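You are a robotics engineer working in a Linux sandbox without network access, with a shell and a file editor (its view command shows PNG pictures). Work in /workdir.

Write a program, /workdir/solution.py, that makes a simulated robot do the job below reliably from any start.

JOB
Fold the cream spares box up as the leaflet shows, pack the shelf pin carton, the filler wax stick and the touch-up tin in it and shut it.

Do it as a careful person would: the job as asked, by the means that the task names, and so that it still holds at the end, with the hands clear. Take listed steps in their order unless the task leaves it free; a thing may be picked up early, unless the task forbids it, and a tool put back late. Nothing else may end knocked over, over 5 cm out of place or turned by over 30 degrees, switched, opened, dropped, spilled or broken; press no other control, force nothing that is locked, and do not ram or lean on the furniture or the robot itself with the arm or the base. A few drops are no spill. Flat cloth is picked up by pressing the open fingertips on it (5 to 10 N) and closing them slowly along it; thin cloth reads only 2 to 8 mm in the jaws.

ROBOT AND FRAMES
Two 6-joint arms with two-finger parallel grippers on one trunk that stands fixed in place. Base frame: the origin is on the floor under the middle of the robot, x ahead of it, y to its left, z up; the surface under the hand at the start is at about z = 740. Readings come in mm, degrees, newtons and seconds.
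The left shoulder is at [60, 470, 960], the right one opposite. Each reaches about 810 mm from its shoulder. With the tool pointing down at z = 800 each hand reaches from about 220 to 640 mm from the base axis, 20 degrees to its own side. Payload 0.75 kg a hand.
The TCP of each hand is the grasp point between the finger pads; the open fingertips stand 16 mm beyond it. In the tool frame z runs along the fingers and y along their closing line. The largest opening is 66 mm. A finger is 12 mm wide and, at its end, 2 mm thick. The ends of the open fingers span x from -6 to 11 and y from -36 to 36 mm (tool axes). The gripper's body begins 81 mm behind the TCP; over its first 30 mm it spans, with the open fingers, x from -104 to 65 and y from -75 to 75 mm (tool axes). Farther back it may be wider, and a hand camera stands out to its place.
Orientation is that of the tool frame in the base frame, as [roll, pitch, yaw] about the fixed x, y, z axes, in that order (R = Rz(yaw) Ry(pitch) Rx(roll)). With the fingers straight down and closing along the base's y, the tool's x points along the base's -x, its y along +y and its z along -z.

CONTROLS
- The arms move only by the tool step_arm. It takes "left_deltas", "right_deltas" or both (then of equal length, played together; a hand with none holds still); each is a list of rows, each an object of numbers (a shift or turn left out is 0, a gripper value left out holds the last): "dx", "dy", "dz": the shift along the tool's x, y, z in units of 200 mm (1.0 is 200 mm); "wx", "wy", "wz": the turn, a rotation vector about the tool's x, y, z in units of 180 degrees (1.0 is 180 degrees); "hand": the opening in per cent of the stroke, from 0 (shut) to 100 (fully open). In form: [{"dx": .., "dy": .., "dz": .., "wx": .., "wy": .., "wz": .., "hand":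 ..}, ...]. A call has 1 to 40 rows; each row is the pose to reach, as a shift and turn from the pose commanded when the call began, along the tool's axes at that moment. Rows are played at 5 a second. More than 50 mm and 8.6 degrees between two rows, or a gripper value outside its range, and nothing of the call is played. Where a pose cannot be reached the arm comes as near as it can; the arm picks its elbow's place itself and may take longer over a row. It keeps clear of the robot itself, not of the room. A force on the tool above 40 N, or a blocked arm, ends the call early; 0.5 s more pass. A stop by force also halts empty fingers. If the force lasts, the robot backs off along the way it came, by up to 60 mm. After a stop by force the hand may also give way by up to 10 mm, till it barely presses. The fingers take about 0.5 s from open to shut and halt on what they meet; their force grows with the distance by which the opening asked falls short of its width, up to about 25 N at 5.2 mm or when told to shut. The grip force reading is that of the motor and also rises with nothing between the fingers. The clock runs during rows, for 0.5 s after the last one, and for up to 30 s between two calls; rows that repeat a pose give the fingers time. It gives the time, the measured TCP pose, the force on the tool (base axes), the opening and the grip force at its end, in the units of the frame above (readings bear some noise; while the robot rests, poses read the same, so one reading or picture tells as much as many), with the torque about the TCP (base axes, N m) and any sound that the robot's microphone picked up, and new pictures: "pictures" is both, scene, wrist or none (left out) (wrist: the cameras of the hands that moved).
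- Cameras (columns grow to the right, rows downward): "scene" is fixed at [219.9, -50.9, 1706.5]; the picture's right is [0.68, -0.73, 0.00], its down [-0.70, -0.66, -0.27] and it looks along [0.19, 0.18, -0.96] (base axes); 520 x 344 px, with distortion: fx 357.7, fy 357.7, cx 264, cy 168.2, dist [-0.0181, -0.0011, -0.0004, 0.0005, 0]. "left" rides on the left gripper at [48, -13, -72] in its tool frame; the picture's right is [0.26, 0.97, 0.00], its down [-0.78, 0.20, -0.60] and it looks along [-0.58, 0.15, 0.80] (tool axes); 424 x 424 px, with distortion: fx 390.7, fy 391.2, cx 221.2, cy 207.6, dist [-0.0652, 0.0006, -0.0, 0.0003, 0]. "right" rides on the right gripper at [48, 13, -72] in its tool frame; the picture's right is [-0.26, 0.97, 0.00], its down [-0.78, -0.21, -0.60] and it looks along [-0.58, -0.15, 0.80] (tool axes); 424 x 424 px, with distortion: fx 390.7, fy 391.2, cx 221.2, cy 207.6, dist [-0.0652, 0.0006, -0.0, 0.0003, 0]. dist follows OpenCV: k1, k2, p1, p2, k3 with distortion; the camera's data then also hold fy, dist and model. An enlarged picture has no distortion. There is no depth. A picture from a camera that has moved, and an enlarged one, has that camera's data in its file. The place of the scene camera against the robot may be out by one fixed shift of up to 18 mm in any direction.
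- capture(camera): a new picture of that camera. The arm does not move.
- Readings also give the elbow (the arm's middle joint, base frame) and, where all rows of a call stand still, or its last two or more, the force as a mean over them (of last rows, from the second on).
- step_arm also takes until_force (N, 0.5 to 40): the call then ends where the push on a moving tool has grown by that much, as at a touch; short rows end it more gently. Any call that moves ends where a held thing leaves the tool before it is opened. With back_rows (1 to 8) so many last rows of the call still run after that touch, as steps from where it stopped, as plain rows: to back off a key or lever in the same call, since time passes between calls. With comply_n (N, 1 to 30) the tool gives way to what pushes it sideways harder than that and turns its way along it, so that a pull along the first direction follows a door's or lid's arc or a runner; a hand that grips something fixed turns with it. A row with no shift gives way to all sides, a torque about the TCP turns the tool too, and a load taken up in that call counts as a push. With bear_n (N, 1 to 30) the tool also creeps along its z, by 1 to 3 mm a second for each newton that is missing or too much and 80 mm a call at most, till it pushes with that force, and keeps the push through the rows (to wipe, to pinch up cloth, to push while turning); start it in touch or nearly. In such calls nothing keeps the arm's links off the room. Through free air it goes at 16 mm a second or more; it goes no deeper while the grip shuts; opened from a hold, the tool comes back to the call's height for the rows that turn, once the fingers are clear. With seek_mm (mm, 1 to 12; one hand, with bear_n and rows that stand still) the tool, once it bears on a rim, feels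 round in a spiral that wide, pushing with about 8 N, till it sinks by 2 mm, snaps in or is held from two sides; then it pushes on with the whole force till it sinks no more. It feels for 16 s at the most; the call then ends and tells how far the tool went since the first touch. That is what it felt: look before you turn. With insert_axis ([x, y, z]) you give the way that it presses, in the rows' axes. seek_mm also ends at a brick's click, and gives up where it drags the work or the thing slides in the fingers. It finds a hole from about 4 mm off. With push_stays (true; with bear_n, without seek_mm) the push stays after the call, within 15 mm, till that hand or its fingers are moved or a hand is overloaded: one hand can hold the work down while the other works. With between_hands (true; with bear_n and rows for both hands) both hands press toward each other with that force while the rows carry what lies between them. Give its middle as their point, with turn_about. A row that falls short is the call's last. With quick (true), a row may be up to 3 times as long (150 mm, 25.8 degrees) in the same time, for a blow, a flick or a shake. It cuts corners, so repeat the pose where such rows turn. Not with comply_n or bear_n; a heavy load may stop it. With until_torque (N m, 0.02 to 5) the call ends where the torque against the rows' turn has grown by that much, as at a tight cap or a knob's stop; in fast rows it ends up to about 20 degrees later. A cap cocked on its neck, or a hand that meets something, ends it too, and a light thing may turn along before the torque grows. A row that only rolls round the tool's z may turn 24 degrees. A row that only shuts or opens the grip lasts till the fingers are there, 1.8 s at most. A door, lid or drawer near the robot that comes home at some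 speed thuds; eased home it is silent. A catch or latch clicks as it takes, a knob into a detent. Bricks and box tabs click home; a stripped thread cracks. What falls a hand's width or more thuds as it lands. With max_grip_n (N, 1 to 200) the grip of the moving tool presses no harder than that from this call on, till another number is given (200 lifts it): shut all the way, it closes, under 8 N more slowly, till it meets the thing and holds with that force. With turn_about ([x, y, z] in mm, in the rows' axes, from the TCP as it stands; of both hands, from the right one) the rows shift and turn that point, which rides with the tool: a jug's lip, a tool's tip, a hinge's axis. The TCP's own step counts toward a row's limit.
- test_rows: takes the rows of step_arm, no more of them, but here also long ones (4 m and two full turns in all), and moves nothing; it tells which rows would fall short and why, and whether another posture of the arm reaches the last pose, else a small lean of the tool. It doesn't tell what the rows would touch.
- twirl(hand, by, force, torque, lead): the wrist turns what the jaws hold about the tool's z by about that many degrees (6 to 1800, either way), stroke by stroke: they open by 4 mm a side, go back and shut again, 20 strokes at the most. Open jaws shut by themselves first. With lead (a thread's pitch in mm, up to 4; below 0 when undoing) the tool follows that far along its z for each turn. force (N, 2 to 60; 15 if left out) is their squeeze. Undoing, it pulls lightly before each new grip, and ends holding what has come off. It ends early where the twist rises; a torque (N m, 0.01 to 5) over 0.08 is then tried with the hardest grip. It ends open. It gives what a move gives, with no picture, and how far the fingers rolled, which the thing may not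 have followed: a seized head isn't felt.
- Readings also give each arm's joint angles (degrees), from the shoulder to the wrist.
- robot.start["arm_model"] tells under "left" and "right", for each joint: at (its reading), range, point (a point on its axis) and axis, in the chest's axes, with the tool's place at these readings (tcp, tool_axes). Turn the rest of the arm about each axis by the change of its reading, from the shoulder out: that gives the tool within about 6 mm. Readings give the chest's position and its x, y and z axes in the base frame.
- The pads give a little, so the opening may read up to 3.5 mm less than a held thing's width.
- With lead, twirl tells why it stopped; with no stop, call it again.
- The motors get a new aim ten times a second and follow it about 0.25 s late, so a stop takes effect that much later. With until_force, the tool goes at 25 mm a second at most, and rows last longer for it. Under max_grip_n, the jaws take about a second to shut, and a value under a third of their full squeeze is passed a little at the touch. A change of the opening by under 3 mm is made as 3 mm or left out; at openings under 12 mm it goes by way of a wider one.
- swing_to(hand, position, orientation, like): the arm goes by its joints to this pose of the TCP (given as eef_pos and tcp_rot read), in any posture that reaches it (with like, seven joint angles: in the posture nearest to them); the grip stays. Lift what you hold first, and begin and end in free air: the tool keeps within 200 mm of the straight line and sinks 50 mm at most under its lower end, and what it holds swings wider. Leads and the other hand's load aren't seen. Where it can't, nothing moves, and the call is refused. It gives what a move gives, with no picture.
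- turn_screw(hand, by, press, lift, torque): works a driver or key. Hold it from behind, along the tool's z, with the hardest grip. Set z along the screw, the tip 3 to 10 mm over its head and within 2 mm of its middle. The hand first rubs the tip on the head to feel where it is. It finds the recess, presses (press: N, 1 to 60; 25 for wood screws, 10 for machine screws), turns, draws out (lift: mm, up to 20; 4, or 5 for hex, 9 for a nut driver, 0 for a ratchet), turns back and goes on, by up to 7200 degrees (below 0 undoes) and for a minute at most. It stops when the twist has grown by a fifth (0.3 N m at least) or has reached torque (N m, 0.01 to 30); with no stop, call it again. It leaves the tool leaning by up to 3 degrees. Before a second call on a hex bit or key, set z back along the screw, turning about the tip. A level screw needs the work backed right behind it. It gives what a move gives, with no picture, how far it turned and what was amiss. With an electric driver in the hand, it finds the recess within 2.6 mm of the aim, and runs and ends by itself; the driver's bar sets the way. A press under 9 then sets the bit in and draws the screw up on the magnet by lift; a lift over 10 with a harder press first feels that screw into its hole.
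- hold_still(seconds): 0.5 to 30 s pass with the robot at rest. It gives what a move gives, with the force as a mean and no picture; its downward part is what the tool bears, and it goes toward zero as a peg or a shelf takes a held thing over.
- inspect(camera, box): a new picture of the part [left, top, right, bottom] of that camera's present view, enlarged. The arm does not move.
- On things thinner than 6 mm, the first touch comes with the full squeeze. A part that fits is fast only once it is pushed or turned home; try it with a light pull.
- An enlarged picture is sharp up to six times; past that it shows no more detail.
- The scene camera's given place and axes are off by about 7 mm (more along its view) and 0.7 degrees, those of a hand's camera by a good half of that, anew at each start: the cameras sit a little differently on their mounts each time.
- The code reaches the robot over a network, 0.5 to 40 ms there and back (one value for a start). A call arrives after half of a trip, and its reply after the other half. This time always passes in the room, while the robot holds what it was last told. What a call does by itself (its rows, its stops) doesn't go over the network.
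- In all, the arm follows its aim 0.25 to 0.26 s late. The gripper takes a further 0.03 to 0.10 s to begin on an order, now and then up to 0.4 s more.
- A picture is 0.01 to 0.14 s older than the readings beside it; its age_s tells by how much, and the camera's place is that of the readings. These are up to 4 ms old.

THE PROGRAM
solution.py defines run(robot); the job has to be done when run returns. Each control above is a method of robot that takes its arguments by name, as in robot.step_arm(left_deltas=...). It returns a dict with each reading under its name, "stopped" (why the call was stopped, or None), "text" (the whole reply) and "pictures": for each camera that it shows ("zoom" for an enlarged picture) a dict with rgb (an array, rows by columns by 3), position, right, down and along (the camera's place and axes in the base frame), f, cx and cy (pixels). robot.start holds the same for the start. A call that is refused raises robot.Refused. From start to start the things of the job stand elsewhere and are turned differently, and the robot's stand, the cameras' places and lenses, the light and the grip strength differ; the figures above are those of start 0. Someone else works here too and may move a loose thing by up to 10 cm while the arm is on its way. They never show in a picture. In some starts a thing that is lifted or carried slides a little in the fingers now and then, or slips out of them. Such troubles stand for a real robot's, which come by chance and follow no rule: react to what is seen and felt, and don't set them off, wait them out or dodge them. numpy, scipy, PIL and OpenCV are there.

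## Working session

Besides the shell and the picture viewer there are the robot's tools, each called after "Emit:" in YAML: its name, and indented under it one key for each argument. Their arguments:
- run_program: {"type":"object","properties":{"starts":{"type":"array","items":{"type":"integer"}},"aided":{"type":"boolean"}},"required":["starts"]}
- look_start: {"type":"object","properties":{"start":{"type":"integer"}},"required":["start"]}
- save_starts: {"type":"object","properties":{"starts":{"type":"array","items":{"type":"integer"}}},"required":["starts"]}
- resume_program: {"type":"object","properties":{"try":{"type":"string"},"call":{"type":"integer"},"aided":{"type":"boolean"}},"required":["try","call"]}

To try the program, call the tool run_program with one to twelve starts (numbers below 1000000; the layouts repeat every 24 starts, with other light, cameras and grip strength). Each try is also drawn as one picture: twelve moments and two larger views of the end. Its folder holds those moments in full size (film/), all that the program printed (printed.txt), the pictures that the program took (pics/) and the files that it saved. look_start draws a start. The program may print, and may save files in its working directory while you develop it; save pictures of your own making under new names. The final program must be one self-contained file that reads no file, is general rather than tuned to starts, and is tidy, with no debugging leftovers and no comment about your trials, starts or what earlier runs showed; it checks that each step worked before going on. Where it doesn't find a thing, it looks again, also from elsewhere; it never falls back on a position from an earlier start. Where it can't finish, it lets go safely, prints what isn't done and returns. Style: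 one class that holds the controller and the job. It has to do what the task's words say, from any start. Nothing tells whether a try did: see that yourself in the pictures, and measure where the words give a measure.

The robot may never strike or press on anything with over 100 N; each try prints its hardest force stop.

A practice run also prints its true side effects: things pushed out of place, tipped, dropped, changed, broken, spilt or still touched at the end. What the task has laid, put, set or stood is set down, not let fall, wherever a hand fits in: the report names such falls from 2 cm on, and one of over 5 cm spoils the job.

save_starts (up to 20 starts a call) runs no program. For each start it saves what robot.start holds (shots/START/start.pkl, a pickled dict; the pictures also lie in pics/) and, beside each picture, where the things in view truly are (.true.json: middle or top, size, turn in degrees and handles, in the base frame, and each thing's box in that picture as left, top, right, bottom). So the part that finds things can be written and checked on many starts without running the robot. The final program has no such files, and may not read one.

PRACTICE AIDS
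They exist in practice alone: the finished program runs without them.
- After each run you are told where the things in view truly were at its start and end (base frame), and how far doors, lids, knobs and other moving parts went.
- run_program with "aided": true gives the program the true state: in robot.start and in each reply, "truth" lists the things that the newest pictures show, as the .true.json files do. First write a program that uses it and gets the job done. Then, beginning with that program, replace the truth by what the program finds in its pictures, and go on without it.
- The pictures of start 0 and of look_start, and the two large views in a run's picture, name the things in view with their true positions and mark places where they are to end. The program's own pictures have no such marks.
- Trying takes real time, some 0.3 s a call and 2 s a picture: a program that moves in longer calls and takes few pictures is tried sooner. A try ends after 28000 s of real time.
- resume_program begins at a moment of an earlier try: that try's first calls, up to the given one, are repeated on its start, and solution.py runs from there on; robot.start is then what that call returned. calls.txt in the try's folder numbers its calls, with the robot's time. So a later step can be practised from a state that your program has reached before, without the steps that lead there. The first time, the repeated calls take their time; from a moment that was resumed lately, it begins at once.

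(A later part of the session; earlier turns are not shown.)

Emit:
run_program:
  starts: [0,1,2,5,9,14,19,20]
  aided: true

```text
start 0: the program ran to its end; ended at 730 s after 471 calls; force stops 1, the hardest at 40 N; side effects: none; picture: runs/052_start0/film.png
truly, at the start (base frame, mm): cream spares box middle [347.0, 104.0, 741.0], turned -108.0 degrees; shelf pin carton middle [427.0, 427.0, 749.0], turned -161.0 degrees; cream spares box inside top [351.0, 103.0, 743.0], turned -108.0 degrees; filler wax stick middle [529.0, 356.0, 748.0], turned -90.0 degrees; touch-up tin middle [528.0, -197.0, 750.0], turned 102.0 degrees; cream spares box right outer wall middle [309.0, -14.0, 741.0], turned to -0.0 degrees (shut 90.0, open 0.0); cream spares box right wall top middle [299.0, -47.0, 741.0], turned to 0.0 degrees (shut 90.0, open 0.0); cream spares box right front ear middle [233.0, 21.0, 741.0], turned to -0.0 degrees (shut 90.0, open 0.0); cream spares box right inner wall middle [289.0, -78.0, 741.0], turned to 0.0 degrees (shut 90.0, open 0.0); cream spares box right back ear middle [392.0, -30.0, 741.0], turned to 0.0 degrees (shut 90.0, open 0.0); cream spares box front wall middle [267.0, 129.0, 741.0], turned to 0.0 degrees (shut 90.0, open 0.0); cream spares box back wall middle [428.0, 78.0, 741.0], turned to -0.0 degrees (shut 90.0, open 0.0); cream spares box left front ear middle [302.0, 237.0, 741.0], turned to -0.0 degrees (shut 90.0, open 0.0); cream spares box left inner wall middle [405.0, 286.0, 741.0], turned to 0.0 degrees (shut 90.0, open 0.0); cream spares box left wall top middle [395.0, 254.0, 741.0], turned to 0.0 degrees (shut 90.0, open 0.0); cream spares box right lid wing middle [475.0, -46.0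, 741.0], turned to 0.0 degrees (shut 90.0, open 0.0)
truly, at the end (base frame, mm): cream spares box middle [547.0, -80.0, 752.0], turned -33.0 degrees; shelf pin carton middle [427.0, 427.0, 749.0], turned -161.0 degrees; cream spares box inside top [550.0, -76.0, 753.0], turned -33.0 degrees; filler wax stick middle [529.0, 356.0, 748.0], turned -90.0 degrees; touch-up tin middle [489.0, -307.0, 750.0], turned -130.0 degrees; cream spares box right front ear middle [605.0, -150.0, 790.0], turned to 97.4 degrees (shut 90.0, open 0.0); cream spares box right inner wall middle [708.0, -183.0, 753.0], turned to -0.1 degrees (shut 90.0, open 0.0); cream spares box right wall top middle [680.0, -165.0, 752.0], turned to 0.2 degrees (shut 90.0, open 0.0); cream spares box right outer wall middle [652.0, -146.0, 752.0], turned to 0.4 degrees (shut 90.0, open 0.0); cream spares box front wall middle [519.0, -123.0, 792.0], turned to 81.6 degrees (shut 90.0, open 0.0); cream spares box right back ear middle [667.0, -59.0, 766.0], turned to 89.6 degrees (shut 90.0, open 0.0); cream spares box left front ear middle [460.0, -57.0, 790.0], turned to 101.2 degrees (shut 90.0, open 0.0); cream spares box back wall middle [592.0, -9.0, 742.0], turned to 12.0 degrees (shut 90.0, open 0.0); cream spares box right lid wing middle [725.0, 4.0, 743.0], turned to 0.0 degrees (shut 90.0, open 0.0); cream spares box left outer wall middle [443.0, -12.0, 752.0], turned to 0.9 degrees (shut 90.0, open 0.0); cream spares box left lid wing middle [550.0, 117.0, 743.0], turned to 0.0 degrees (shut 90.0, open 0.0)
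truly, parts that move: cream spares box right outer wall turns from 90 (shut) to 0 (open) degrees: -0 at the start, -0 to 0.7 on the way, 0.4 at the end; cream spares box right wall top turns from 90 (shut) to 0 (open) degrees: 0 at the start, 0 to 0.2 on the way, 0.2 at the end; cream spares box right front ear turns from 90 (shut) to 0 (open) degrees: -0 at the start, -26.5 to 164.6 on the way, 97.4 at the end; cream spares box right inner wall turns from 90 (shut) to 0 (open) degrees: 0 at the start, -0.1 to 0 on the way, -0.1 at the end; cream spares box right back ear turns from 90 (shut) to 0 (open) degrees: 0 at the start, 0 to 172 on the way, 89.6 at the end; cream spares box front wall turns from 90 (shut) to 0 (open) degrees: 0 at the start, 0 to 146 on the way, 81.6 at the end; cream spares box back wall turns from 90 (shut) to 0 (open) degrees: -0 at the start, -0 to 70.4 on the way, 12 at the end; cream spares box left front ear turns from 90 (shut) to 0 (open) degrees: -0 at the start, -26.5 to 170.9 on the way, 101.2 at the end
Trouble while trying to lock the left side: the left inner wall would not lift
Trouble while trying to lock the left side: stopped in row 6 (right hand): the force on the tool passed its limit at 40 N (the readings are from after the stop); the commanded pose is now the measured one
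Trouble while trying to lock the left side: the left inner wall would not lift
Trouble while trying to lock the left side: a pose was out of reach
The right hand could not withdraw: a pose was out of reach
The right hand could not withdraw: a pose was out of reach
Stopped: could not lock the left side. Not done: lock the left side; lock the right side; straighten the box; pack the shelf pin carton; pack the filler wax stick; pack the touch-up tin; fold the tuck flap; fold the left lid wing; fold the right lid wing; straighten the box; shut the lid.

start 1: the program ran to its end; ended at 1274 s after 815 calls; force stops 0; side effects: none; picture: runs/052_start1/film.png
truly, at the start (base frame, mm): cream spares box middle [375.0, 33.0, 741.0], turned -123.0 degrees; shelf pin carton middle [594.0, 129.0, 749.0], turned 63.0 degrees; cream spares box inside top [379.0, 31.0, 743.0], turned -123.0 degrees; filler wax stick middle [305.0, 233.0, 748.0], turned 97.0 degrees; touch-up tin middle [497.0, -361.0, 750.0], turned 95.0 degrees; cream spares box right outer wall middle [307.0, -71.0, 741.0], turned to -0.0 degrees (shut 90.0, open 0.0); cream spares box right wall top middle [289.0, -99.0, 741.0], turned to 0.0 degrees (shut 90.0, open 0.0); cream spares box right inner wall middle [271.0, -127.0, 741.0], turned to 0.0 degrees (shut 90.0, open 0.0); cream spares box right back ear middle [383.0, -108.0, 741.0], turned to 0.0 degrees (shut 90.0, open 0.0); cream spares box left front ear middle [368.0, 174.0, 741.0], turned to -0.0 degrees (shut 90.0, open 0.0); cream spares box front wall middle [305.0, 79.0, 741.0], turned to 0.0 degrees (shut 90.0, open 0.0); cream spares box back wall middle [446.0, -13.0, 741.0], turned to -0.0 degrees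 (shut 90.0, open 0.0); cream spares box left outer wall middle [443.0, 137.0, 741.0], turned to -0.0 degrees (shut 90.0, open 0.0); cream spares box left wall top middle [462.0, 165.0, 741.0], turned to 0.0 degrees (shut 90.0, open 0.0); cream spares box right lid wing middle [459.0, -146.0, 741.0], turned to 0.0 degrees (shut 90.0, open 0.0); cream spares box left inner wall middle [480.0, 193.0, 741.0], turned to 0.0 degrees (shut 90.0, open 0.0)
truly, at the end (base frame, mm): cream spares box middle [343.0, 3.0, 741.0], turned -94.0 degrees; cream spares box left wall top middle [349.0, 93.0, 803.0], turned to 80.1 degrees (shut 90.0, open 0.0); cream spares box right wall top middle [338.0, -87.0, 803.0], turned to 86.5 degrees (shut 90.0, open 0.0); cream spares box left outer wall middle [349.0, 96.0, 772.0], turned to 89.6 degrees (shut 90.0, open 0.0); cream spares box left inner wall middle [349.0, 89.0, 774.0], turned to 99.1 degrees (shut 90.0, open 0.0); cream spares box left front ear middle [319.0, 95.0, 771.0], turned to 89.5 degrees (shut 90.0, open 0.0); cream spares box left lid wing middle [350.0, 84.0, 778.0], turned to 91.2 degrees (shut 90.0, open 0.0); cream spares box right outer wall middle [337.0, -90.0, 772.0], turned to 89.6 degrees (shut 90.0, open 0.0); cream spares box right inner wall middle [338.0, -83.0, 773.0], turned to 92.8 degrees (shut 90.0, open 0.0); cream spares box right lid wing middle [339.0, -78.0, 778.0], turned to 91.8 degrees (shut 90.0, open 0.0); cream spares box right front ear middle [307.0, -85.0, 771.0], turned to 89.5 degrees (shut 90.0, open 0.0); cream spares box lid middle [344.0, 3.0, 800.0], turned to 91.5 degrees (shut 90.0, open 0.0); cream spares box back wall middle [397.0, -1.0, 772.0], turned to 91.0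 degrees (shut 90.0, open 0.0); cream spares box tuck flap middle [292.0, 6.0, 771.0], turned to 88.1 degrees (shut 90.0, open 0.0); cream spares box front wall middle [289.0, 6.0, 772.0], turned to 89.4 degrees (shut 90.0, open 0.0)
truly, parts that move: cream spares box right outer wall turns from 90 (shut) to 0 (open) degrees: -0 at the start, -0 to 90.4 on the way, 89.6 at the end; cream spares box right wall top turns from 90 (shut) to 0 (open) degrees: 0 at the start, 0 to 98 on the way, 86.5 at the end; cream spares box right inner wall turns from 90 (shut) to 0 (open) degrees: 0 at the start, 0 to 111.1 on the way, 92.8 at the end; cream spares box right back ear turns from 90 (shut) to 0 (open) degrees: 0 at the start, 0 to 172 on the way, 89.5 at the end; cream spares box left front ear turns from 90 (shut) to 0 (open) degrees: -0 at the start, -25 to 169.3 on the way, 89.5 at the end; cream spares box front wall turns from 90 (shut) to 0 (open) degrees: 0 at the start, 0 to 145.4 on the way, 89.4 at the end; cream spares box back wall turns from 90 (shut) to 0 (open) degrees: -0 at the start, -0 to 91 on the way, 91 at the end; cream spares box left outer wall turns from 90 (shut) to 0 (open) degrees: -0 at the start, -0 to 91.6 on the way, 89.6 at the end
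Trouble while trying to fold the front wall: the front wall would not lift
Trouble while trying to pack the filler wax stick: the thing slipped out of the fingers
The box is folded, packed and shut.

start 2: the program ran to its end; ended at 786 s after 492 calls; force stops 3, the hardest at 40 N; side effects: none; picture: runs/052_start2/film.png
truly, at the start (base frame, mm): cream spares box middle [359.0, -124.0, 741.0], turned -93.0 degrees; shelf pin carton middle [513.0, 173.0, 749.0], turned -159.0 degrees; cream spares box inside top [363.0, -124.0, 743.0], turned -93.0 degrees; filler wax stick middle [388.0, 208.0, 748.0], turned 42.0 degrees; touch-up tin middle [410.0, -448.0, 750.0], turned -55.0 degrees; cream spares box left inner wall middle [369.0, 67.0, 741.0], turned to 0.0 degrees (shut 90.0, open 0.0); cream spares box left wall top middle [367.0, 33.0, 741.0], turned to 0.0 degrees (shut 90.0, open 0.0); cream spares box left outer wall middle [365.0, 0.0, 741.0], turned to -0.0 degrees (shut 90.0, open 0.0); cream spares box left front ear middle [282.0, -6.0, 741.0], turned to -0.0 degrees (shut 90.0, open 0.0); cream spares box left back ear middle [448.0, -15.0, 741.0], turned to 0.0 degrees (shut 90.0, open 0.0); cream spares box right outer wall middle [352.0, -248.0, 741.0], turned to -0.0 degrees (shut 90.0, open 0.0); cream spares box right wall top middle [351.0, -282.0, 741.0], turned to 0.0 degrees (shut 90.0, open 0.0); cream spares box right back ear middle [436.0, -242.0, 741.0], turned to 0.0 degrees (shut 90.0, open 0.0); cream spares box right front ear middle [270.0, -234.0, 741.0], turned to -0.0 degrees (shut 90.0, open 0.0); cream spares box right inner wall middle [349.0, -315.0, 741.0], turned to 0.0 degrees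 (shut 90.0, open 0.0); cream spares box back wall middle [443.0, -129.0, 741.0], turned to -0.0 degrees (shut 90.0, open 0.0)
truly, at the end (base frame, mm): cream spares box middle [452.0, -6.0, 742.0], turned -85.0 degrees; shelf pin carton middle [444.0, 333.0, 749.0], turned 71.0 degrees; cream spares box inside top [456.0, -6.0, 743.0], turned -85.0 degrees; filler wax stick middle [328.0, 337.0, 748.0], turned -115.0 degrees; touch-up tin middle [410.0, -448.0, 750.0], turned -55.0 degrees; cream spares box left wall top middle [440.0, 124.0, 793.0], turned to 44.7 degrees (shut 90.0, open 0.0); cream spares box right inner wall middle [470.0, -196.0, 750.0], turned to 0.7 degrees (shut 90.0, open 0.0); cream spares box left inner wall middle [442.0, 95.0, 806.0], turned to 65.2 degrees (shut 90.0, open 0.0); cream spares box right wall top middle [467.0, -163.0, 747.0], turned to 0.5 degrees (shut 90.0, open 0.0); cream spares box left outer wall middle [441.0, 105.0, 766.0], turned to 51.8 degrees (shut 90.0, open 0.0); cream spares box right front ear middle [428.0, -97.0, 772.0], turned to 94.4 degrees (shut 90.0, open 0.0); cream spares box left front ear middle [412.0, 77.0, 772.0], turned to 97.5 degrees (shut 90.0, open 0.0); cream spares box right outer wall middle [464.0, -130.0, 744.0], turned to 4.9 degrees (shut 90.0, open 0.0); cream spares box left back ear middle [505.0, 84.0, 778.0], turned to 102.8 degrees (shut 90.0, open 0.0); cream spares box left lid wing middle [582.0, 111.0, 815.0], turned to 0.1 degrees (shut 90.0, open 0.0); cream spares box right back ear middle [521.0, -92.0, 778.0], turned to 86.6 degrees (shut 90.0, open 0.0)
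truly, parts that move: cream spares box left inner wall turns from 90 (shut) to 0 (open) degrees: 0 at the start, 0 to 110.9 on the way, 65.2 at the end; cream spares box left wall top turns from 90 (shut) to 0 (open) degrees: 0 at the start, 0 to 97.5 on the way, 44.7 at the end; cream spares box left outer wall turns from 90 (shut) to 0 (open) degrees: -0 at the start, -0 to 90.5 on the way, 51.8 at the end; cream spares box left front ear turns from 90 (shut) to 0 (open) degrees: -0 at the start, -27 to 164 on the way, 97.5 at the end; cream spares box left back ear turns from 90 (shut) to 0 (open) degrees: 0 at the start, 0 to 171.9 on the way, 102.8 at the end; cream spares box right outer wall turns from 90 (shut) to 0 (open) degrees: -0 at the start, -0 to 20.3 on the way, 4.9 at the end; cream spares box right wall top turns from 90 (shut) to 0 (open) degrees: 0 at the start, 0 to 1.1 on the way, 0.5 at the end; cream spares box right back ear turns from 90 (shut) to 0 (open) degrees: 0 at the start, -0.1 to 172 on the way, 86.6 at the end
Trouble while trying to lock the left side: stopped in row 4 (right hand): the force on the tool passed its limit at 40 N (the readings are from after the stop); the commanded pose is now the measured one
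Trouble while trying to lock the left side: stopped in row 16 (left hand): the force on the tool passed its limit at 40 N (the readings are from after the stop); the commanded pose is now the measured one
Trouble while trying to lock the left side: stopped in row 3 (left hand): the force on the tool passed its limit at 40 N (the readings are from after the stop); the commanded pose is now the measured one
Stopped: could not lock the left side. Not done: lock the left side; lock the right side; straighten the box; pack the shelf pin carton; pack the filler wax stick; pack the touch-up tin; fold the tuck flap; fold the left lid wing; fold the right lid wing; straighten the box; shut the lid.

start 5: the program ran to its end; ended at 954 s after 603 calls; force stops 0; side effects: none; picture: runs/052_start5/film.png
truly, at the start (base frame, mm): cream spares box middle [311.0, 3.0, 741.0], turned -81.0 degrees; shelf pin carton middle [371.0, 315.0, 749.0], turned -5.0 degrees; cream spares box inside top [315.0, 3.0, 743.0], turned -81.0 degrees; filler wax stick middle [212.0, 380.0, 748.0], turned 9.0 degrees; touch-up tin middle [351.0, -403.0, 750.0], turned -131.0 degrees; cream spares box front wall middle [228.0, -10.0, 741.0], turned to 0.0 degrees (shut 90.0, open 0.0); cream spares box right front ear middle [246.0, -122.0, 741.0], turned to -0.0 degrees (shut 90.0, open 0.0); cream spares box right outer wall middle [330.0, -120.0, 741.0], turned to -0.0 degrees (shut 90.0, open 0.0); cream spares box right wall top middle [335.0, -153.0, 741.0], turned to 0.0 degrees (shut 90.0, open 0.0); cream spares box back wall middle [395.0, 15.0, 741.0], turned to -0.0 degrees (shut 90.0, open 0.0); cream spares box right back ear middle [410.0, -97.0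, 741.0], turned to 0.0 degrees (shut 90.0, open 0.0); cream spares box left wall top middle [287.0, 159.0, 741.0], turned to 0.0 degrees (shut 90.0, open 0.0); cream spares box left inner wall middle [282.0, 192.0, 741.0], turned to 0.0 degrees (shut 90.0, open 0.0); cream spares box left outer wall middle [292.0, 125.0, 741.0], turned to -0.0 degrees (shut 90.0, open 0.0); cream spares box right inner wall middle [340.0, -186.0, 741.0], turned to 0.0 degrees (shut 90.0, open 0.0); cream spares box left front ear middle [212.0, 102.0, 741.0], turned to -0.0 degrees (shut 90.0, open 0.0)
truly, at the end (base frame, mm): cream spares box middle [339.0, -5.0, 741.0], turned -91.0 degrees; cream spares box right wall top middle [338.0, -95.0, 803.0], turned to 89.0 degrees (shut 90.0, open 0.0); cream spares box left wall top middle [340.0, 85.0, 803.0], turned to 84.0 degrees (shut 90.0, open 0.0); cream spares box right outer wall middle [338.0, -98.0, 772.0], turned to 89.6 degrees (shut 90.0, open 0.0); cream spares box left outer wall middle [340.0, 89.0, 772.0], turned to 89.6 degrees (shut 90.0, open 0.0); cream spares box right inner wall middle [338.0, -91.0, 773.0], turned to 90.3 degrees (shut 90.0, open 0.0); cream spares box right lid wing middle [339.0, -86.0, 778.0], turned to 92.0 degrees (shut 90.0, open 0.0); cream spares box left inner wall middle [340.0, 82.0, 773.0], turned to 95.3 degrees (shut 90.0, open 0.0); cream spares box left lid wing middle [341.0, 76.0, 778.0], turned to 91.8 degrees (shut 90.0, open 0.0); cream spares box right front ear middle [307.0, -94.0, 771.0], turned to 89.8 degrees (shut 90.0, open 0.0); cream spares box left front ear middle [309.0, 86.0, 771.0], turned to 89.5 degrees (shut 90.0, open 0.0); cream spares box lid middle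 [339.0, -5.0, 800.0], turned to 91.5 degrees (shut 90.0, open 0.0); cream spares box back wall middle [392.0, -5.0, 772.0], turned to 91.0 degrees (shut 90.0, open 0.0); cream spares box tuck flap middle [287.0, -4.0, 771.0], turned to 88.1 degrees (shut 90.0, open 0.0); cream spares box front wall middle [284.0, -4.0, 772.0], turned to 89.4 degrees (shut 90.0, open 0.0)
truly, parts that move: cream spares box front wall turns from 90 (shut) to 0 (open) degrees: 0 at the start, 0 to 146.7 on the way, 89.4 at the end; cream spares box right front ear turns from 90 (shut) to 0 (open) degrees: -0 at the start, -27.9 to 166.8 on the way, 89.8 at the end; cream spares box right outer wall turns from 90 (shut) to 0 (open) degrees: -0 at the start, -0 to 90.4 on the way, 89.6 at the end; cream spares box right wall top turns from 90 (shut) to 0 (open) degrees: 0 at the start, 0 to 98 on the way, 89 at the end; cream spares box back wall turns from 90 (shut) to 0 (open) degrees: -0 at the start, -0 to 91 on the way, 91 at the end; cream spares box right back ear turns from 90 (shut) to 0 (open) degrees: 0 at the start, 0 to 172 on the way, 89.5 at the end; cream spares box left wall top turns from 90 (shut) to 0 (open) degrees: 0 at the start, 0 to 98.1 on the way, 84 at the end; cream spares box left inner wall turns from 90 (shut) to 0 (open) degrees: 0 at the start, 0 to 108.8 on the way, 95.3 at the end
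The box is folded, packed and shut.

start 9: the program ran to its end; ended at 1060 s after 677 calls; force stops 0; side effects: none; picture: runs/052_start9/film.png
truly, at the start (base frame, mm): cream spares box middle [229.0, 44.0, 741.0], turned -95.0 degrees; shelf pin carton middle [328.0, 294.0, 749.0], turned 118.0 degrees; cream spares box inside top [233.0, 44.0, 743.0], turned -95.0 degrees; filler wax stick middle [424.0, 280.0, 748.0], turned 172.0 degrees; touch-up tin middle [448.0, -238.0, 750.0], turned -93.0 degrees; cream spares box right back ear middle [301.0, -77.0, 741.0], turned to 0.0 degrees (shut 90.0, open 0.0); cream spares box right outer wall middle [217.0, -79.0, 741.0], turned to -0.0 degrees (shut 90.0, open 0.0); cream spares box back wall middle [313.0, 36.0, 741.0], turned to -0.0 degrees (shut 90.0, open 0.0); cream spares box right wall top middle [214.0, -113.0, 741.0], turned to 0.0 degrees (shut 90.0, open 0.0); cream spares box right lid wing middle [386.0, -76.0, 741.0], turned to 0.0 degrees (shut 90.0, open 0.0); cream spares box right inner wall middle [211.0, -146.0, 741.0], turned to 0.0 degrees (shut 90.0, open 0.0); cream spares box lid middle [395.0, 28.0, 741.0], turned to -0.0 degrees (shut 90.0, open 0.0); cream spares box left back ear middle [322.0, 150.0, 741.0], turned to 0.0 degrees (shut 90.0, open 0.0); cream spares box left lid wing middle [406.0, 132.0, 741.0], turned to 0.0 degrees (shut 90.0, open 0.0); cream spares box left inner wall middle [247.0, 234.0, 741.0], turned to 0.0 degrees (shut 90.0, open 0.0); cream spares box left wall top middle [243.0, 201.0, 741.0], turned to 0.0 degrees (shut 90.0, open 0.0)
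truly, at the end (base frame, mm): cream spares box middle [349.0, -2.0, 741.0], turned -90.0 degrees; cream spares box right wall top middle [350.0, -92.0, 802.0], turned to 90.8 degrees (shut 90.0, open 0.0); cream spares box left wall top middle [349.0, 89.0, 803.0], turned to 86.2 degrees (shut 90.0, open 0.0); cream spares box right outer wall middle [350.0, -95.0, 772.0], turned to 89.5 degrees (shut 90.0, open 0.0); cream spares box left outer wall middle [349.0, 92.0, 772.0], turned to 89.6 degrees (shut 90.0, open 0.0); cream spares box right inner wall middle [350.0, -88.0, 772.0], turned to 88.5 degrees (shut 90.0, open 0.0); cream spares box right lid wing middle [351.0, -83.0, 778.0], turned to 92.2 degrees (shut 90.0, open 0.0); cream spares box right front ear middle [319.0, -92.0, 771.0], turned to 89.5 degrees (shut 90.0, open 0.0); cream spares box left inner wall middle [349.0, 85.0, 773.0], turned to 93.1 degrees (shut 90.0, open 0.0); cream spares box left lid wing middle [350.0, 80.0, 778.0], turned to 91.0 degrees (shut 90.0, open 0.0); cream spares box lid middle [350.0, -2.0, 800.0], turned to 91.5 degrees (shut 90.0, open 0.0); cream spares box back wall middle [403.0, -1.0, 772.0], turned to 91.0 degrees (shut 90.0, open 0.0); cream spares box tuck flap middle [298.0, -2.0, 771.0], turned to 88.1 degrees (shut 90.0, open 0.0); cream spares box front wall middle [295.0, -2.0, 772.0], turned to 89.4 degrees (shut 90.0, open 0.0); leaflet middle [669.0, 110.0, 873.0], turned -81.0 degrees
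truly, parts that move: cream spares box right back ear turns from 90 (shut) to 0 (open) degrees: 0 at the start, -0.1 to 172 on the way, 89.5 at the end; cream spares box right outer wall turns from 90 (shut) to 0 (open) degrees: -0 at the start, -0 to 90.5 on the way, 89.5 at the end; cream spares box back wall turns from 90 (shut) to 0 (open) degrees: -0 at the start, -0 to 91.1 on the way, 91 at the end; cream spares box right wall top turns from 90 (shut) to 0 (open) degrees: 0 at the start, 0 to 98 on the way, 90.8 at the end; cream spares box right lid wing turns from 90 (shut) to 0 (open) degrees: 0 at the start, 0 to 155.1 on the way, 92.2 at the end; cream spares box right inner wall turns from 90 (shut) to 0 (open) degrees: 0 at the start, 0 to 110.7 on the way, 88.5 at the end; cream spares box lid turns from 90 (shut) to 0 (open) degrees: -0 at the start, -1.6 to 91.5 on the way, 91.5 at the end; cream spares box left back ear turns from 90 (shut) to 0 (open) degrees: 0 at the start, 0 to 172 on the way, 89.5 at the end
The box is folded, packed and shut.

start 14: the program ran to its end; ended at 1048 s after 666 calls; force stops 0; side effects: none; picture: runs/052_start14/film.png
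truly, at the start (base frame, mm): cream spares box middle [332.0, 31.0, 741.0], turned -101.0 degrees; shelf pin carton middle [470.0, 247.0, 749.0], turned 134.0 degrees; cream spares box inside top [336.0, 30.0, 743.0], turned -101.0 degrees; filler wax stick middle [643.0, 289.0, 748.0], turned -113.0 degrees; touch-up tin middle [561.0, -172.0, 750.0], turned 103.0 degrees; cream spares box right outer wall middle [309.0, -91.0, 741.0], turned to -0.0 degrees (shut 90.0, open 0.0); cream spares box right back ear middle [392.0, -97.0, 741.0], turned to 0.0 degrees (shut 90.0, open 0.0); cream spares box right wall top middle [302.0, -124.0, 741.0], turned to 0.0 degrees (shut 90.0, open 0.0); cream spares box right inner wall middle [296.0, -157.0, 741.0], turned to 0.0 degrees (shut 90.0, open 0.0); cream spares box back wall middle [416.0, 15.0, 741.0], turned to -0.0 degrees (shut 90.0, open 0.0); cream spares box right front ear middle [229.0, -65.0, 741.0], turned to -0.0 degrees (shut 90.0, open 0.0); cream spares box right lid wing middle [477.0, -104.0, 741.0], turned to 0.0 degrees (shut 90.0, open 0.0); cream spares box left inner wall middle [369.0, 219.0, 741.0], turned to 0.0 degrees (shut 90.0, open 0.0); cream spares box left wall top middle [363.0, 186.0, 741.0], turned to 0.0 degrees (shut 90.0, open 0.0); cream spares box front wall middle [250.0, 47.0, 741.0], turned to -0.0 degrees (shut 90.0, open 0.0); cream spares box left outer wall middle [356.0, 153.0, 741.0], turned to -0.0 degrees (shut 90.0, open 0.0)
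truly, at the end (base frame, mm): cream spares box middle [339.0, -2.0, 741.0], turned -93.0 degrees; cream spares box left wall top middle [344.0, 88.0, 803.0], turned to 83.7 degrees (shut 90.0, open 0.0); cream spares box right wall top middle [334.0, -92.0, 803.0], turned to 85.8 degrees (shut 90.0, open 0.0); cream spares box left outer wall middle [344.0, 91.0, 772.0], turned to 89.6 degrees (shut 90.0, open 0.0); cream spares box right outer wall middle [334.0, -96.0, 772.0], turned to 89.6 degrees (shut 90.0, open 0.0); cream spares box left inner wall middle [344.0, 84.0, 773.0], turned to 95.6 degrees (shut 90.0, open 0.0); cream spares box left lid wing middle [345.0, 79.0, 778.0], turned to 91.3 degrees (shut 90.0, open 0.0); cream spares box left front ear middle [314.0, 89.0, 771.0], turned to 89.5 degrees (shut 90.0, open 0.0); cream spares box right inner wall middle [335.0, -89.0, 773.0], turned to 93.5 degrees (shut 90.0, open 0.0); cream spares box right lid wing middle [336.0, -84.0, 778.0], turned to 92.1 degrees (shut 90.0, open 0.0); cream spares box right front ear middle [304.0, -91.0, 771.0], turned to 90.0 degrees (shut 90.0, open 0.0); cream spares box lid middle [340.0, -2.0, 800.0], turned to 91.5 degrees (shut 90.0, open 0.0); cream spares box back wall middle [393.0, -5.0, 772.0], turned to 91.0 degrees (shut 90.0, open 0.0); cream spares box tuck flap middle [288.0, 0.0, 771.0], turned to 88.1 degrees (shut 90.0, open 0.0); cream spares box front wall middle [285.0, 1.0, 772.0], turned to 89.4 degrees (shut 90.0, open 0.0)
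truly, parts that move: cream spares box right outer wall turns from 90 (shut) to 0 (open) degrees: -0 at the start, -0.1 to 90.6 on the way, 89.6 at the end; cream spares box right back ear turns from 90 (shut) to 0 (open) degrees: 0 at the start, -0.1 to 172 on the way, 89.5 at the end; cream spares box right wall top turns from 90 (shut) to 0 (open) degrees: 0 at the start, 0 to 98.5 on the way, 85.8 at the end; cream spares box right inner wall turns from 90 (shut) to 0 (open) degrees: 0 at the start, 0 to 110.4 on the way, 93.5 at the end; cream spares box back wall turns from 90 (shut) to 0 (open) degrees: -0 at the start, -0 to 91.1 on the way, 91 at the end; cream spares box right front ear turns from 90 (shut) to 0 (open) degrees: -0 at the start, -23.6 to 166.1 on the way, 90 at the end; cream spares box right lid wing turns from 90 (shut) to 0 (open) degrees: 0 at the start, 0 to 155.2 on the way, 92.1 at the end; cream spares box left inner wall turns from 90 (shut) to 0 (open) degrees: 0 at the start, 0 to 110.3 on the way, 95.6 at the end
The box is folded, packed and shut.

start 19: the program ran to its end; ended at 774 s after 516 calls; force stops 2, the hardest at 55 N; side effects: none; picture: runs/052_start19/film.png
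truly, at the start (base frame, mm): cream spares box middle [351.0, -137.0, 741.0], turned -94.0 degrees; shelf pin carton middle [322.0, 257.0, 749.0], turned 22.0 degrees; cream spares box inside top [355.0, -137.0, 743.0], turned -94.0 degrees; filler wax stick middle [484.0, 173.0, 748.0], turned 98.0 degrees; touch-up tin middle [396.0, -415.0, 750.0], turned 165.0 degrees; cream spares box left inner wall middle [365.0, 53.0, 741.0], turned to 0.0 degrees (shut 90.0, open 0.0); cream spares box left wall top middle [363.0, 20.0, 741.0], turned to 0.0 degrees (shut 90.0, open 0.0); cream spares box left outer wall middle [360.0, -13.0, 741.0], turned to -0.0 degrees (shut 90.0, open 0.0); cream spares box left front ear middle [277.0, -18.0, 741.0], turned to -0.0 degrees (shut 90.0, open 0.0); cream spares box left back ear middle [442.0, -30.0, 741.0], turned to 0.0 degrees (shut 90.0, open 0.0); cream spares box right outer wall middle [342.0, -261.0, 741.0], turned to -0.0 degrees (shut 90.0, open 0.0); cream spares box right wall top middle [339.0, -295.0, 741.0], turned to 0.0 degrees (shut 90.0, open 0.0); cream spares box right back ear middle [425.0, -257.0, 741.0], turned to 0.0 degrees (shut 90.0, open 0.0); cream spares box right inner wall middle [336.0, -328.0, 741.0], turned to 0.0 degrees (shut 90.0, open 0.0); cream spares box right front ear middle [259.0, -244.0, 741.0], turned to -0.0 degrees (shut 90.0, open 0.0); cream spares box right lid wing middle [510.0, -254.0, 741.0], turned to 0.0 degrees (shut 90.0, open 0.0)
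truly, at the end (base frame, mm): cream spares box middle [438.0, -21.0, 742.0], turned -66.0 degrees; shelf pin carton middle [325.0, 338.0, 749.0], turned 64.0 degrees; cream spares box inside top [442.0, -19.0, 743.0], turned -66.0 degrees; filler wax stick middle [444.0, 344.0, 748.0], turned 72.0 degrees; cream spares box left inner wall middle [380.0, 113.0, 822.0], turned to 21.4 degrees (shut 90.0, open 0.0); cream spares box left wall top middle [384.0, 103.0, 791.0], turned to 1.4 degrees (shut 90.0, open 0.0); cream spares box right front ear middle [441.0, -114.0, 774.0], turned to 97.6 degrees (shut 90.0, open 0.0); cream spares box right inner wall middle [515.0, -196.0, 742.0], turned to -0.1 degrees (shut 90.0, open 0.0); cream spares box left lid wing middle [536.0, 136.0, 799.0], turned to 0.0 degrees (shut 90.0, open 0.0); cream spares box right wall top middle [501.0, -166.0, 742.0], turned to 0.2 degrees (shut 90.0, open 0.0); cream spares box left outer wall middle [393.0, 83.0, 765.0], turned to 49.6 degrees (shut 90.0, open 0.0); cream spares box right outer wall middle [488.0, -135.0, 742.0], turned to 0.0 degrees (shut 90.0, open 0.0); cream spares box left back ear middle [466.0, 84.0, 776.0], turned to 102.4 degrees (shut 90.0, open 0.0); cream spares box left front ear middle [372.0, 43.0, 774.0], turned to 102.0 degrees (shut 90.0, open 0.0); cream spares box front wall middle [385.0, -44.0, 771.0], turned to 82.1 degrees (shut 90.0, open 0.0); cream spares box right back ear middle [536.0, -77.0, 777.0], turned to 89.3 degrees (shut 90.0, open 0.0)
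truly, parts that move: cream spares box left inner wall turns from 90 (shut) to 0 (open) degrees: 0 at the start, 0 to 41.5 on the way, 21.4 at the end; cream spares box left wall top turns from 90 (shut) to 0 (open) degrees: 0 at the start, -0.6 to 12.4 on the way, 1.4 at the end; cream spares box left outer wall turns from 90 (shut) to 0 (open) degrees: -0 at the start, -0 to 89.4 on the way, 49.6 at the end; cream spares box left front ear turns from 90 (shut) to 0 (open) degrees: -0 at the start, -23.8 to 172 on the way, 102 at the end; cream spares box left back ear turns from 90 (shut) to 0 (open) degrees: 0 at the start, 0 to 172 on the way, 102.4 at the end; cream spares box right outer wall turns from 90 (shut) to 0 (open) degrees: -0 at the start, -0 to 0.3 on the way, 0 at the end; cream spares box right wall top turns from 90 (shut) to 0 (open) degrees: 0 at the start, -0.1 to 0.3 on the way, 0.2 at the end; cream spares box right back ear turns from 90 (shut) to 0 (open) degrees: 0 at the start, -0.1 to 172 on the way, 89.3 at the end
Trouble while trying to move aside the shelf pin carton: the fingers missed the shelf pin carton
Trouble while trying to lock the left side: the left inner wall would not lift
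Trouble while trying to lock the left side: stopped in row 3 (left hand): the force on the tool passed its limit at 52 N (the readings are from after the stop); the commanded pose is now the measured one
Trouble while trying to lock the left side: stopped in row 3 (left hand): the force on the tool passed its limit at 55 N (the readings are from after the stop); the commanded pose is now the measured one
Trouble while trying to lock the left side: a pose was out of reach
Stopped: could not lock the left side. Not done: lock the left side; lock the right side; straighten the box; pack the shelf pin carton; pack the filler wax stick; pack the touch-up tin; fold the tuck flap; fold the left lid wing; fold the right lid wing; straighten the box; shut the lid.

start 20: the program ran to its end; ended at 1025 s after 658 calls; force stops 0; side effects: none; picture: runs/052_start20/film.png
truly, at the start (base frame, mm): cream spares box middle [246.0, 10.0, 741.0], turned -118.0 degrees; shelf pin carton middle [506.0, 189.0, 749.0], turned 130.0 degrees; cream spares box inside top [250.0, 8.0, 743.0], turned -118.0 degrees; filler wax stick middle [452.0, 386.0, 748.0], turned 103.0 degrees; touch-up tin middle [384.0, -285.0, 750.0], turned -67.0 degrees; cream spares box back wall middle [321.0, -30.0, 741.0], turned to -0.0 degrees (shut 90.0, open 0.0); cream spares box lid middle [394.0, -69.0, 741.0], turned to -0.0 degrees (shut 90.0, open 0.0); cream spares box right lid wing middle [346.0, -161.0, 741.0], turned to 0.0 degrees (shut 90.0, open 0.0); cream spares box right back ear middle [267.0, -129.0, 741.0], turned to 0.0 degrees (shut 90.0, open 0.0); cream spares box left lid wing middle [444.0, 23.0, 741.0], turned to 0.0 degrees (shut 90.0,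 open 0.0); cream spares box left back ear middle [373.0, 71.0, 741.0], turned to 0.0 degrees (shut 90.0, open 0.0); cream spares box tuck flap middle [464.0, -106.0, 741.0], turned to -0.0 degrees (shut 90.0, open 0.0); cream spares box right outer wall middle [188.0, -100.0, 741.0], turned to -0.0 degrees (shut 90.0, open 0.0); cream spares box left outer wall middle [305.0, 119.0, 741.0], turned to -0.0 degrees (shut 90.0, open 0.0); cream spares box right wall top middle [172.0, -129.0, 741.0], turned to 0.0 degrees (shut 90.0, open 0.0); cream spares box left inner wall middle [336.0, 179.0, 741.0], turned to 0.0 degrees (shut 90.0, open 0.0)
truly, at the end (base frame, mm): cream spares box middle [347.0, -2.0, 741.0], turned -90.0 degrees; cream spares box left wall top middle [347.0, 88.0, 803.0], turned to 80.3 degrees (shut 90.0, open 0.0); cream spares box right wall top middle [346.0, -92.0, 803.0], turned to 87.1 degrees (shut 90.0, open 0.0); cream spares box left outer wall middle [347.0, 91.0, 772.0], turned to 89.6 degrees (shut 90.0, open 0.0); cream spares box right outer wall middle [346.0, -96.0, 772.0], turned to 89.6 degrees (shut 90.0, open 0.0); cream spares box left inner wall middle [347.0, 84.0, 774.0], turned to 98.9 degrees (shut 90.0, open 0.0); cream spares box left lid wing middle [348.0, 79.0, 778.0], turned to 91.5 degrees (shut 90.0, open 0.0); cream spares box right inner wall middle [346.0, -88.0, 773.0], turned to 92.2 degrees (shut 90.0, open 0.0); cream spares box right lid wing middle [347.0, -83.0, 778.0], turned to 91.4 degrees (shut 90.0, open 0.0); cream spares box left front ear middle [317.0, 88.0, 771.0], turned to 89.5 degrees (shut 90.0, open 0.0); cream spares box right front ear middle [316.0, -92.0, 771.0], turned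 to 90.0 degrees (shut 90.0, open 0.0); cream spares box lid middle [347.0, -2.0, 800.0], turned to 91.5 degrees (shut 90.0, open 0.0); cream spares box back wall middle [400.0, -2.0, 772.0], turned to 91.0 degrees (shut 90.0, open 0.0); cream spares box tuck flap middle [295.0, -2.0, 771.0], turned to 88.1 degrees (shut 90.0, open 0.0); cream spares box front wall middle [292.0, -2.0, 772.0], turned to 89.4 degrees (shut 90.0, open 0.0)
truly, parts that move: cream spares box back wall turns from 90 (shut) to 0 (open) degrees: -0 at the start, -0 to 91 on the way, 91 at the end; cream spares box lid turns from 90 (shut) to 0 (open) degrees: -0 at the start, -1.2 to 91.5 on the way, 91.5 at the end; cream spares box right lid wing turns from 90 (shut) to 0 (open) degrees: 0 at the start, 0 to 154.1 on the way, 91.4 at the end; cream spares box right back ear turns from 90 (shut) to 0 (open) degrees: 0 at the start, 0 to 172 on the way, 89.5 at the end; cream spares box left lid wing turns from 90 (shut) to 0 (open) degrees: 0 at the start, 0 to 154.4 on the way, 91.5 at the end; cream spares box left back ear turns from 90 (shut) to 0 (open) degrees: 0 at the start, 0 to 172 on the way, 89.5 at the end; cream spares box tuck flap turns from 90 (shut) to 0 (open) degrees: -0 at the start, -0.1 to 110.2 on the way, 88.1 at the end; cream spares box right outer wall turns from 90 (shut) to 0 (open) degrees: -0 at the start, -0 to 90.4 on the way, 89.6 at the end
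The box is folded, packed and shut.
```

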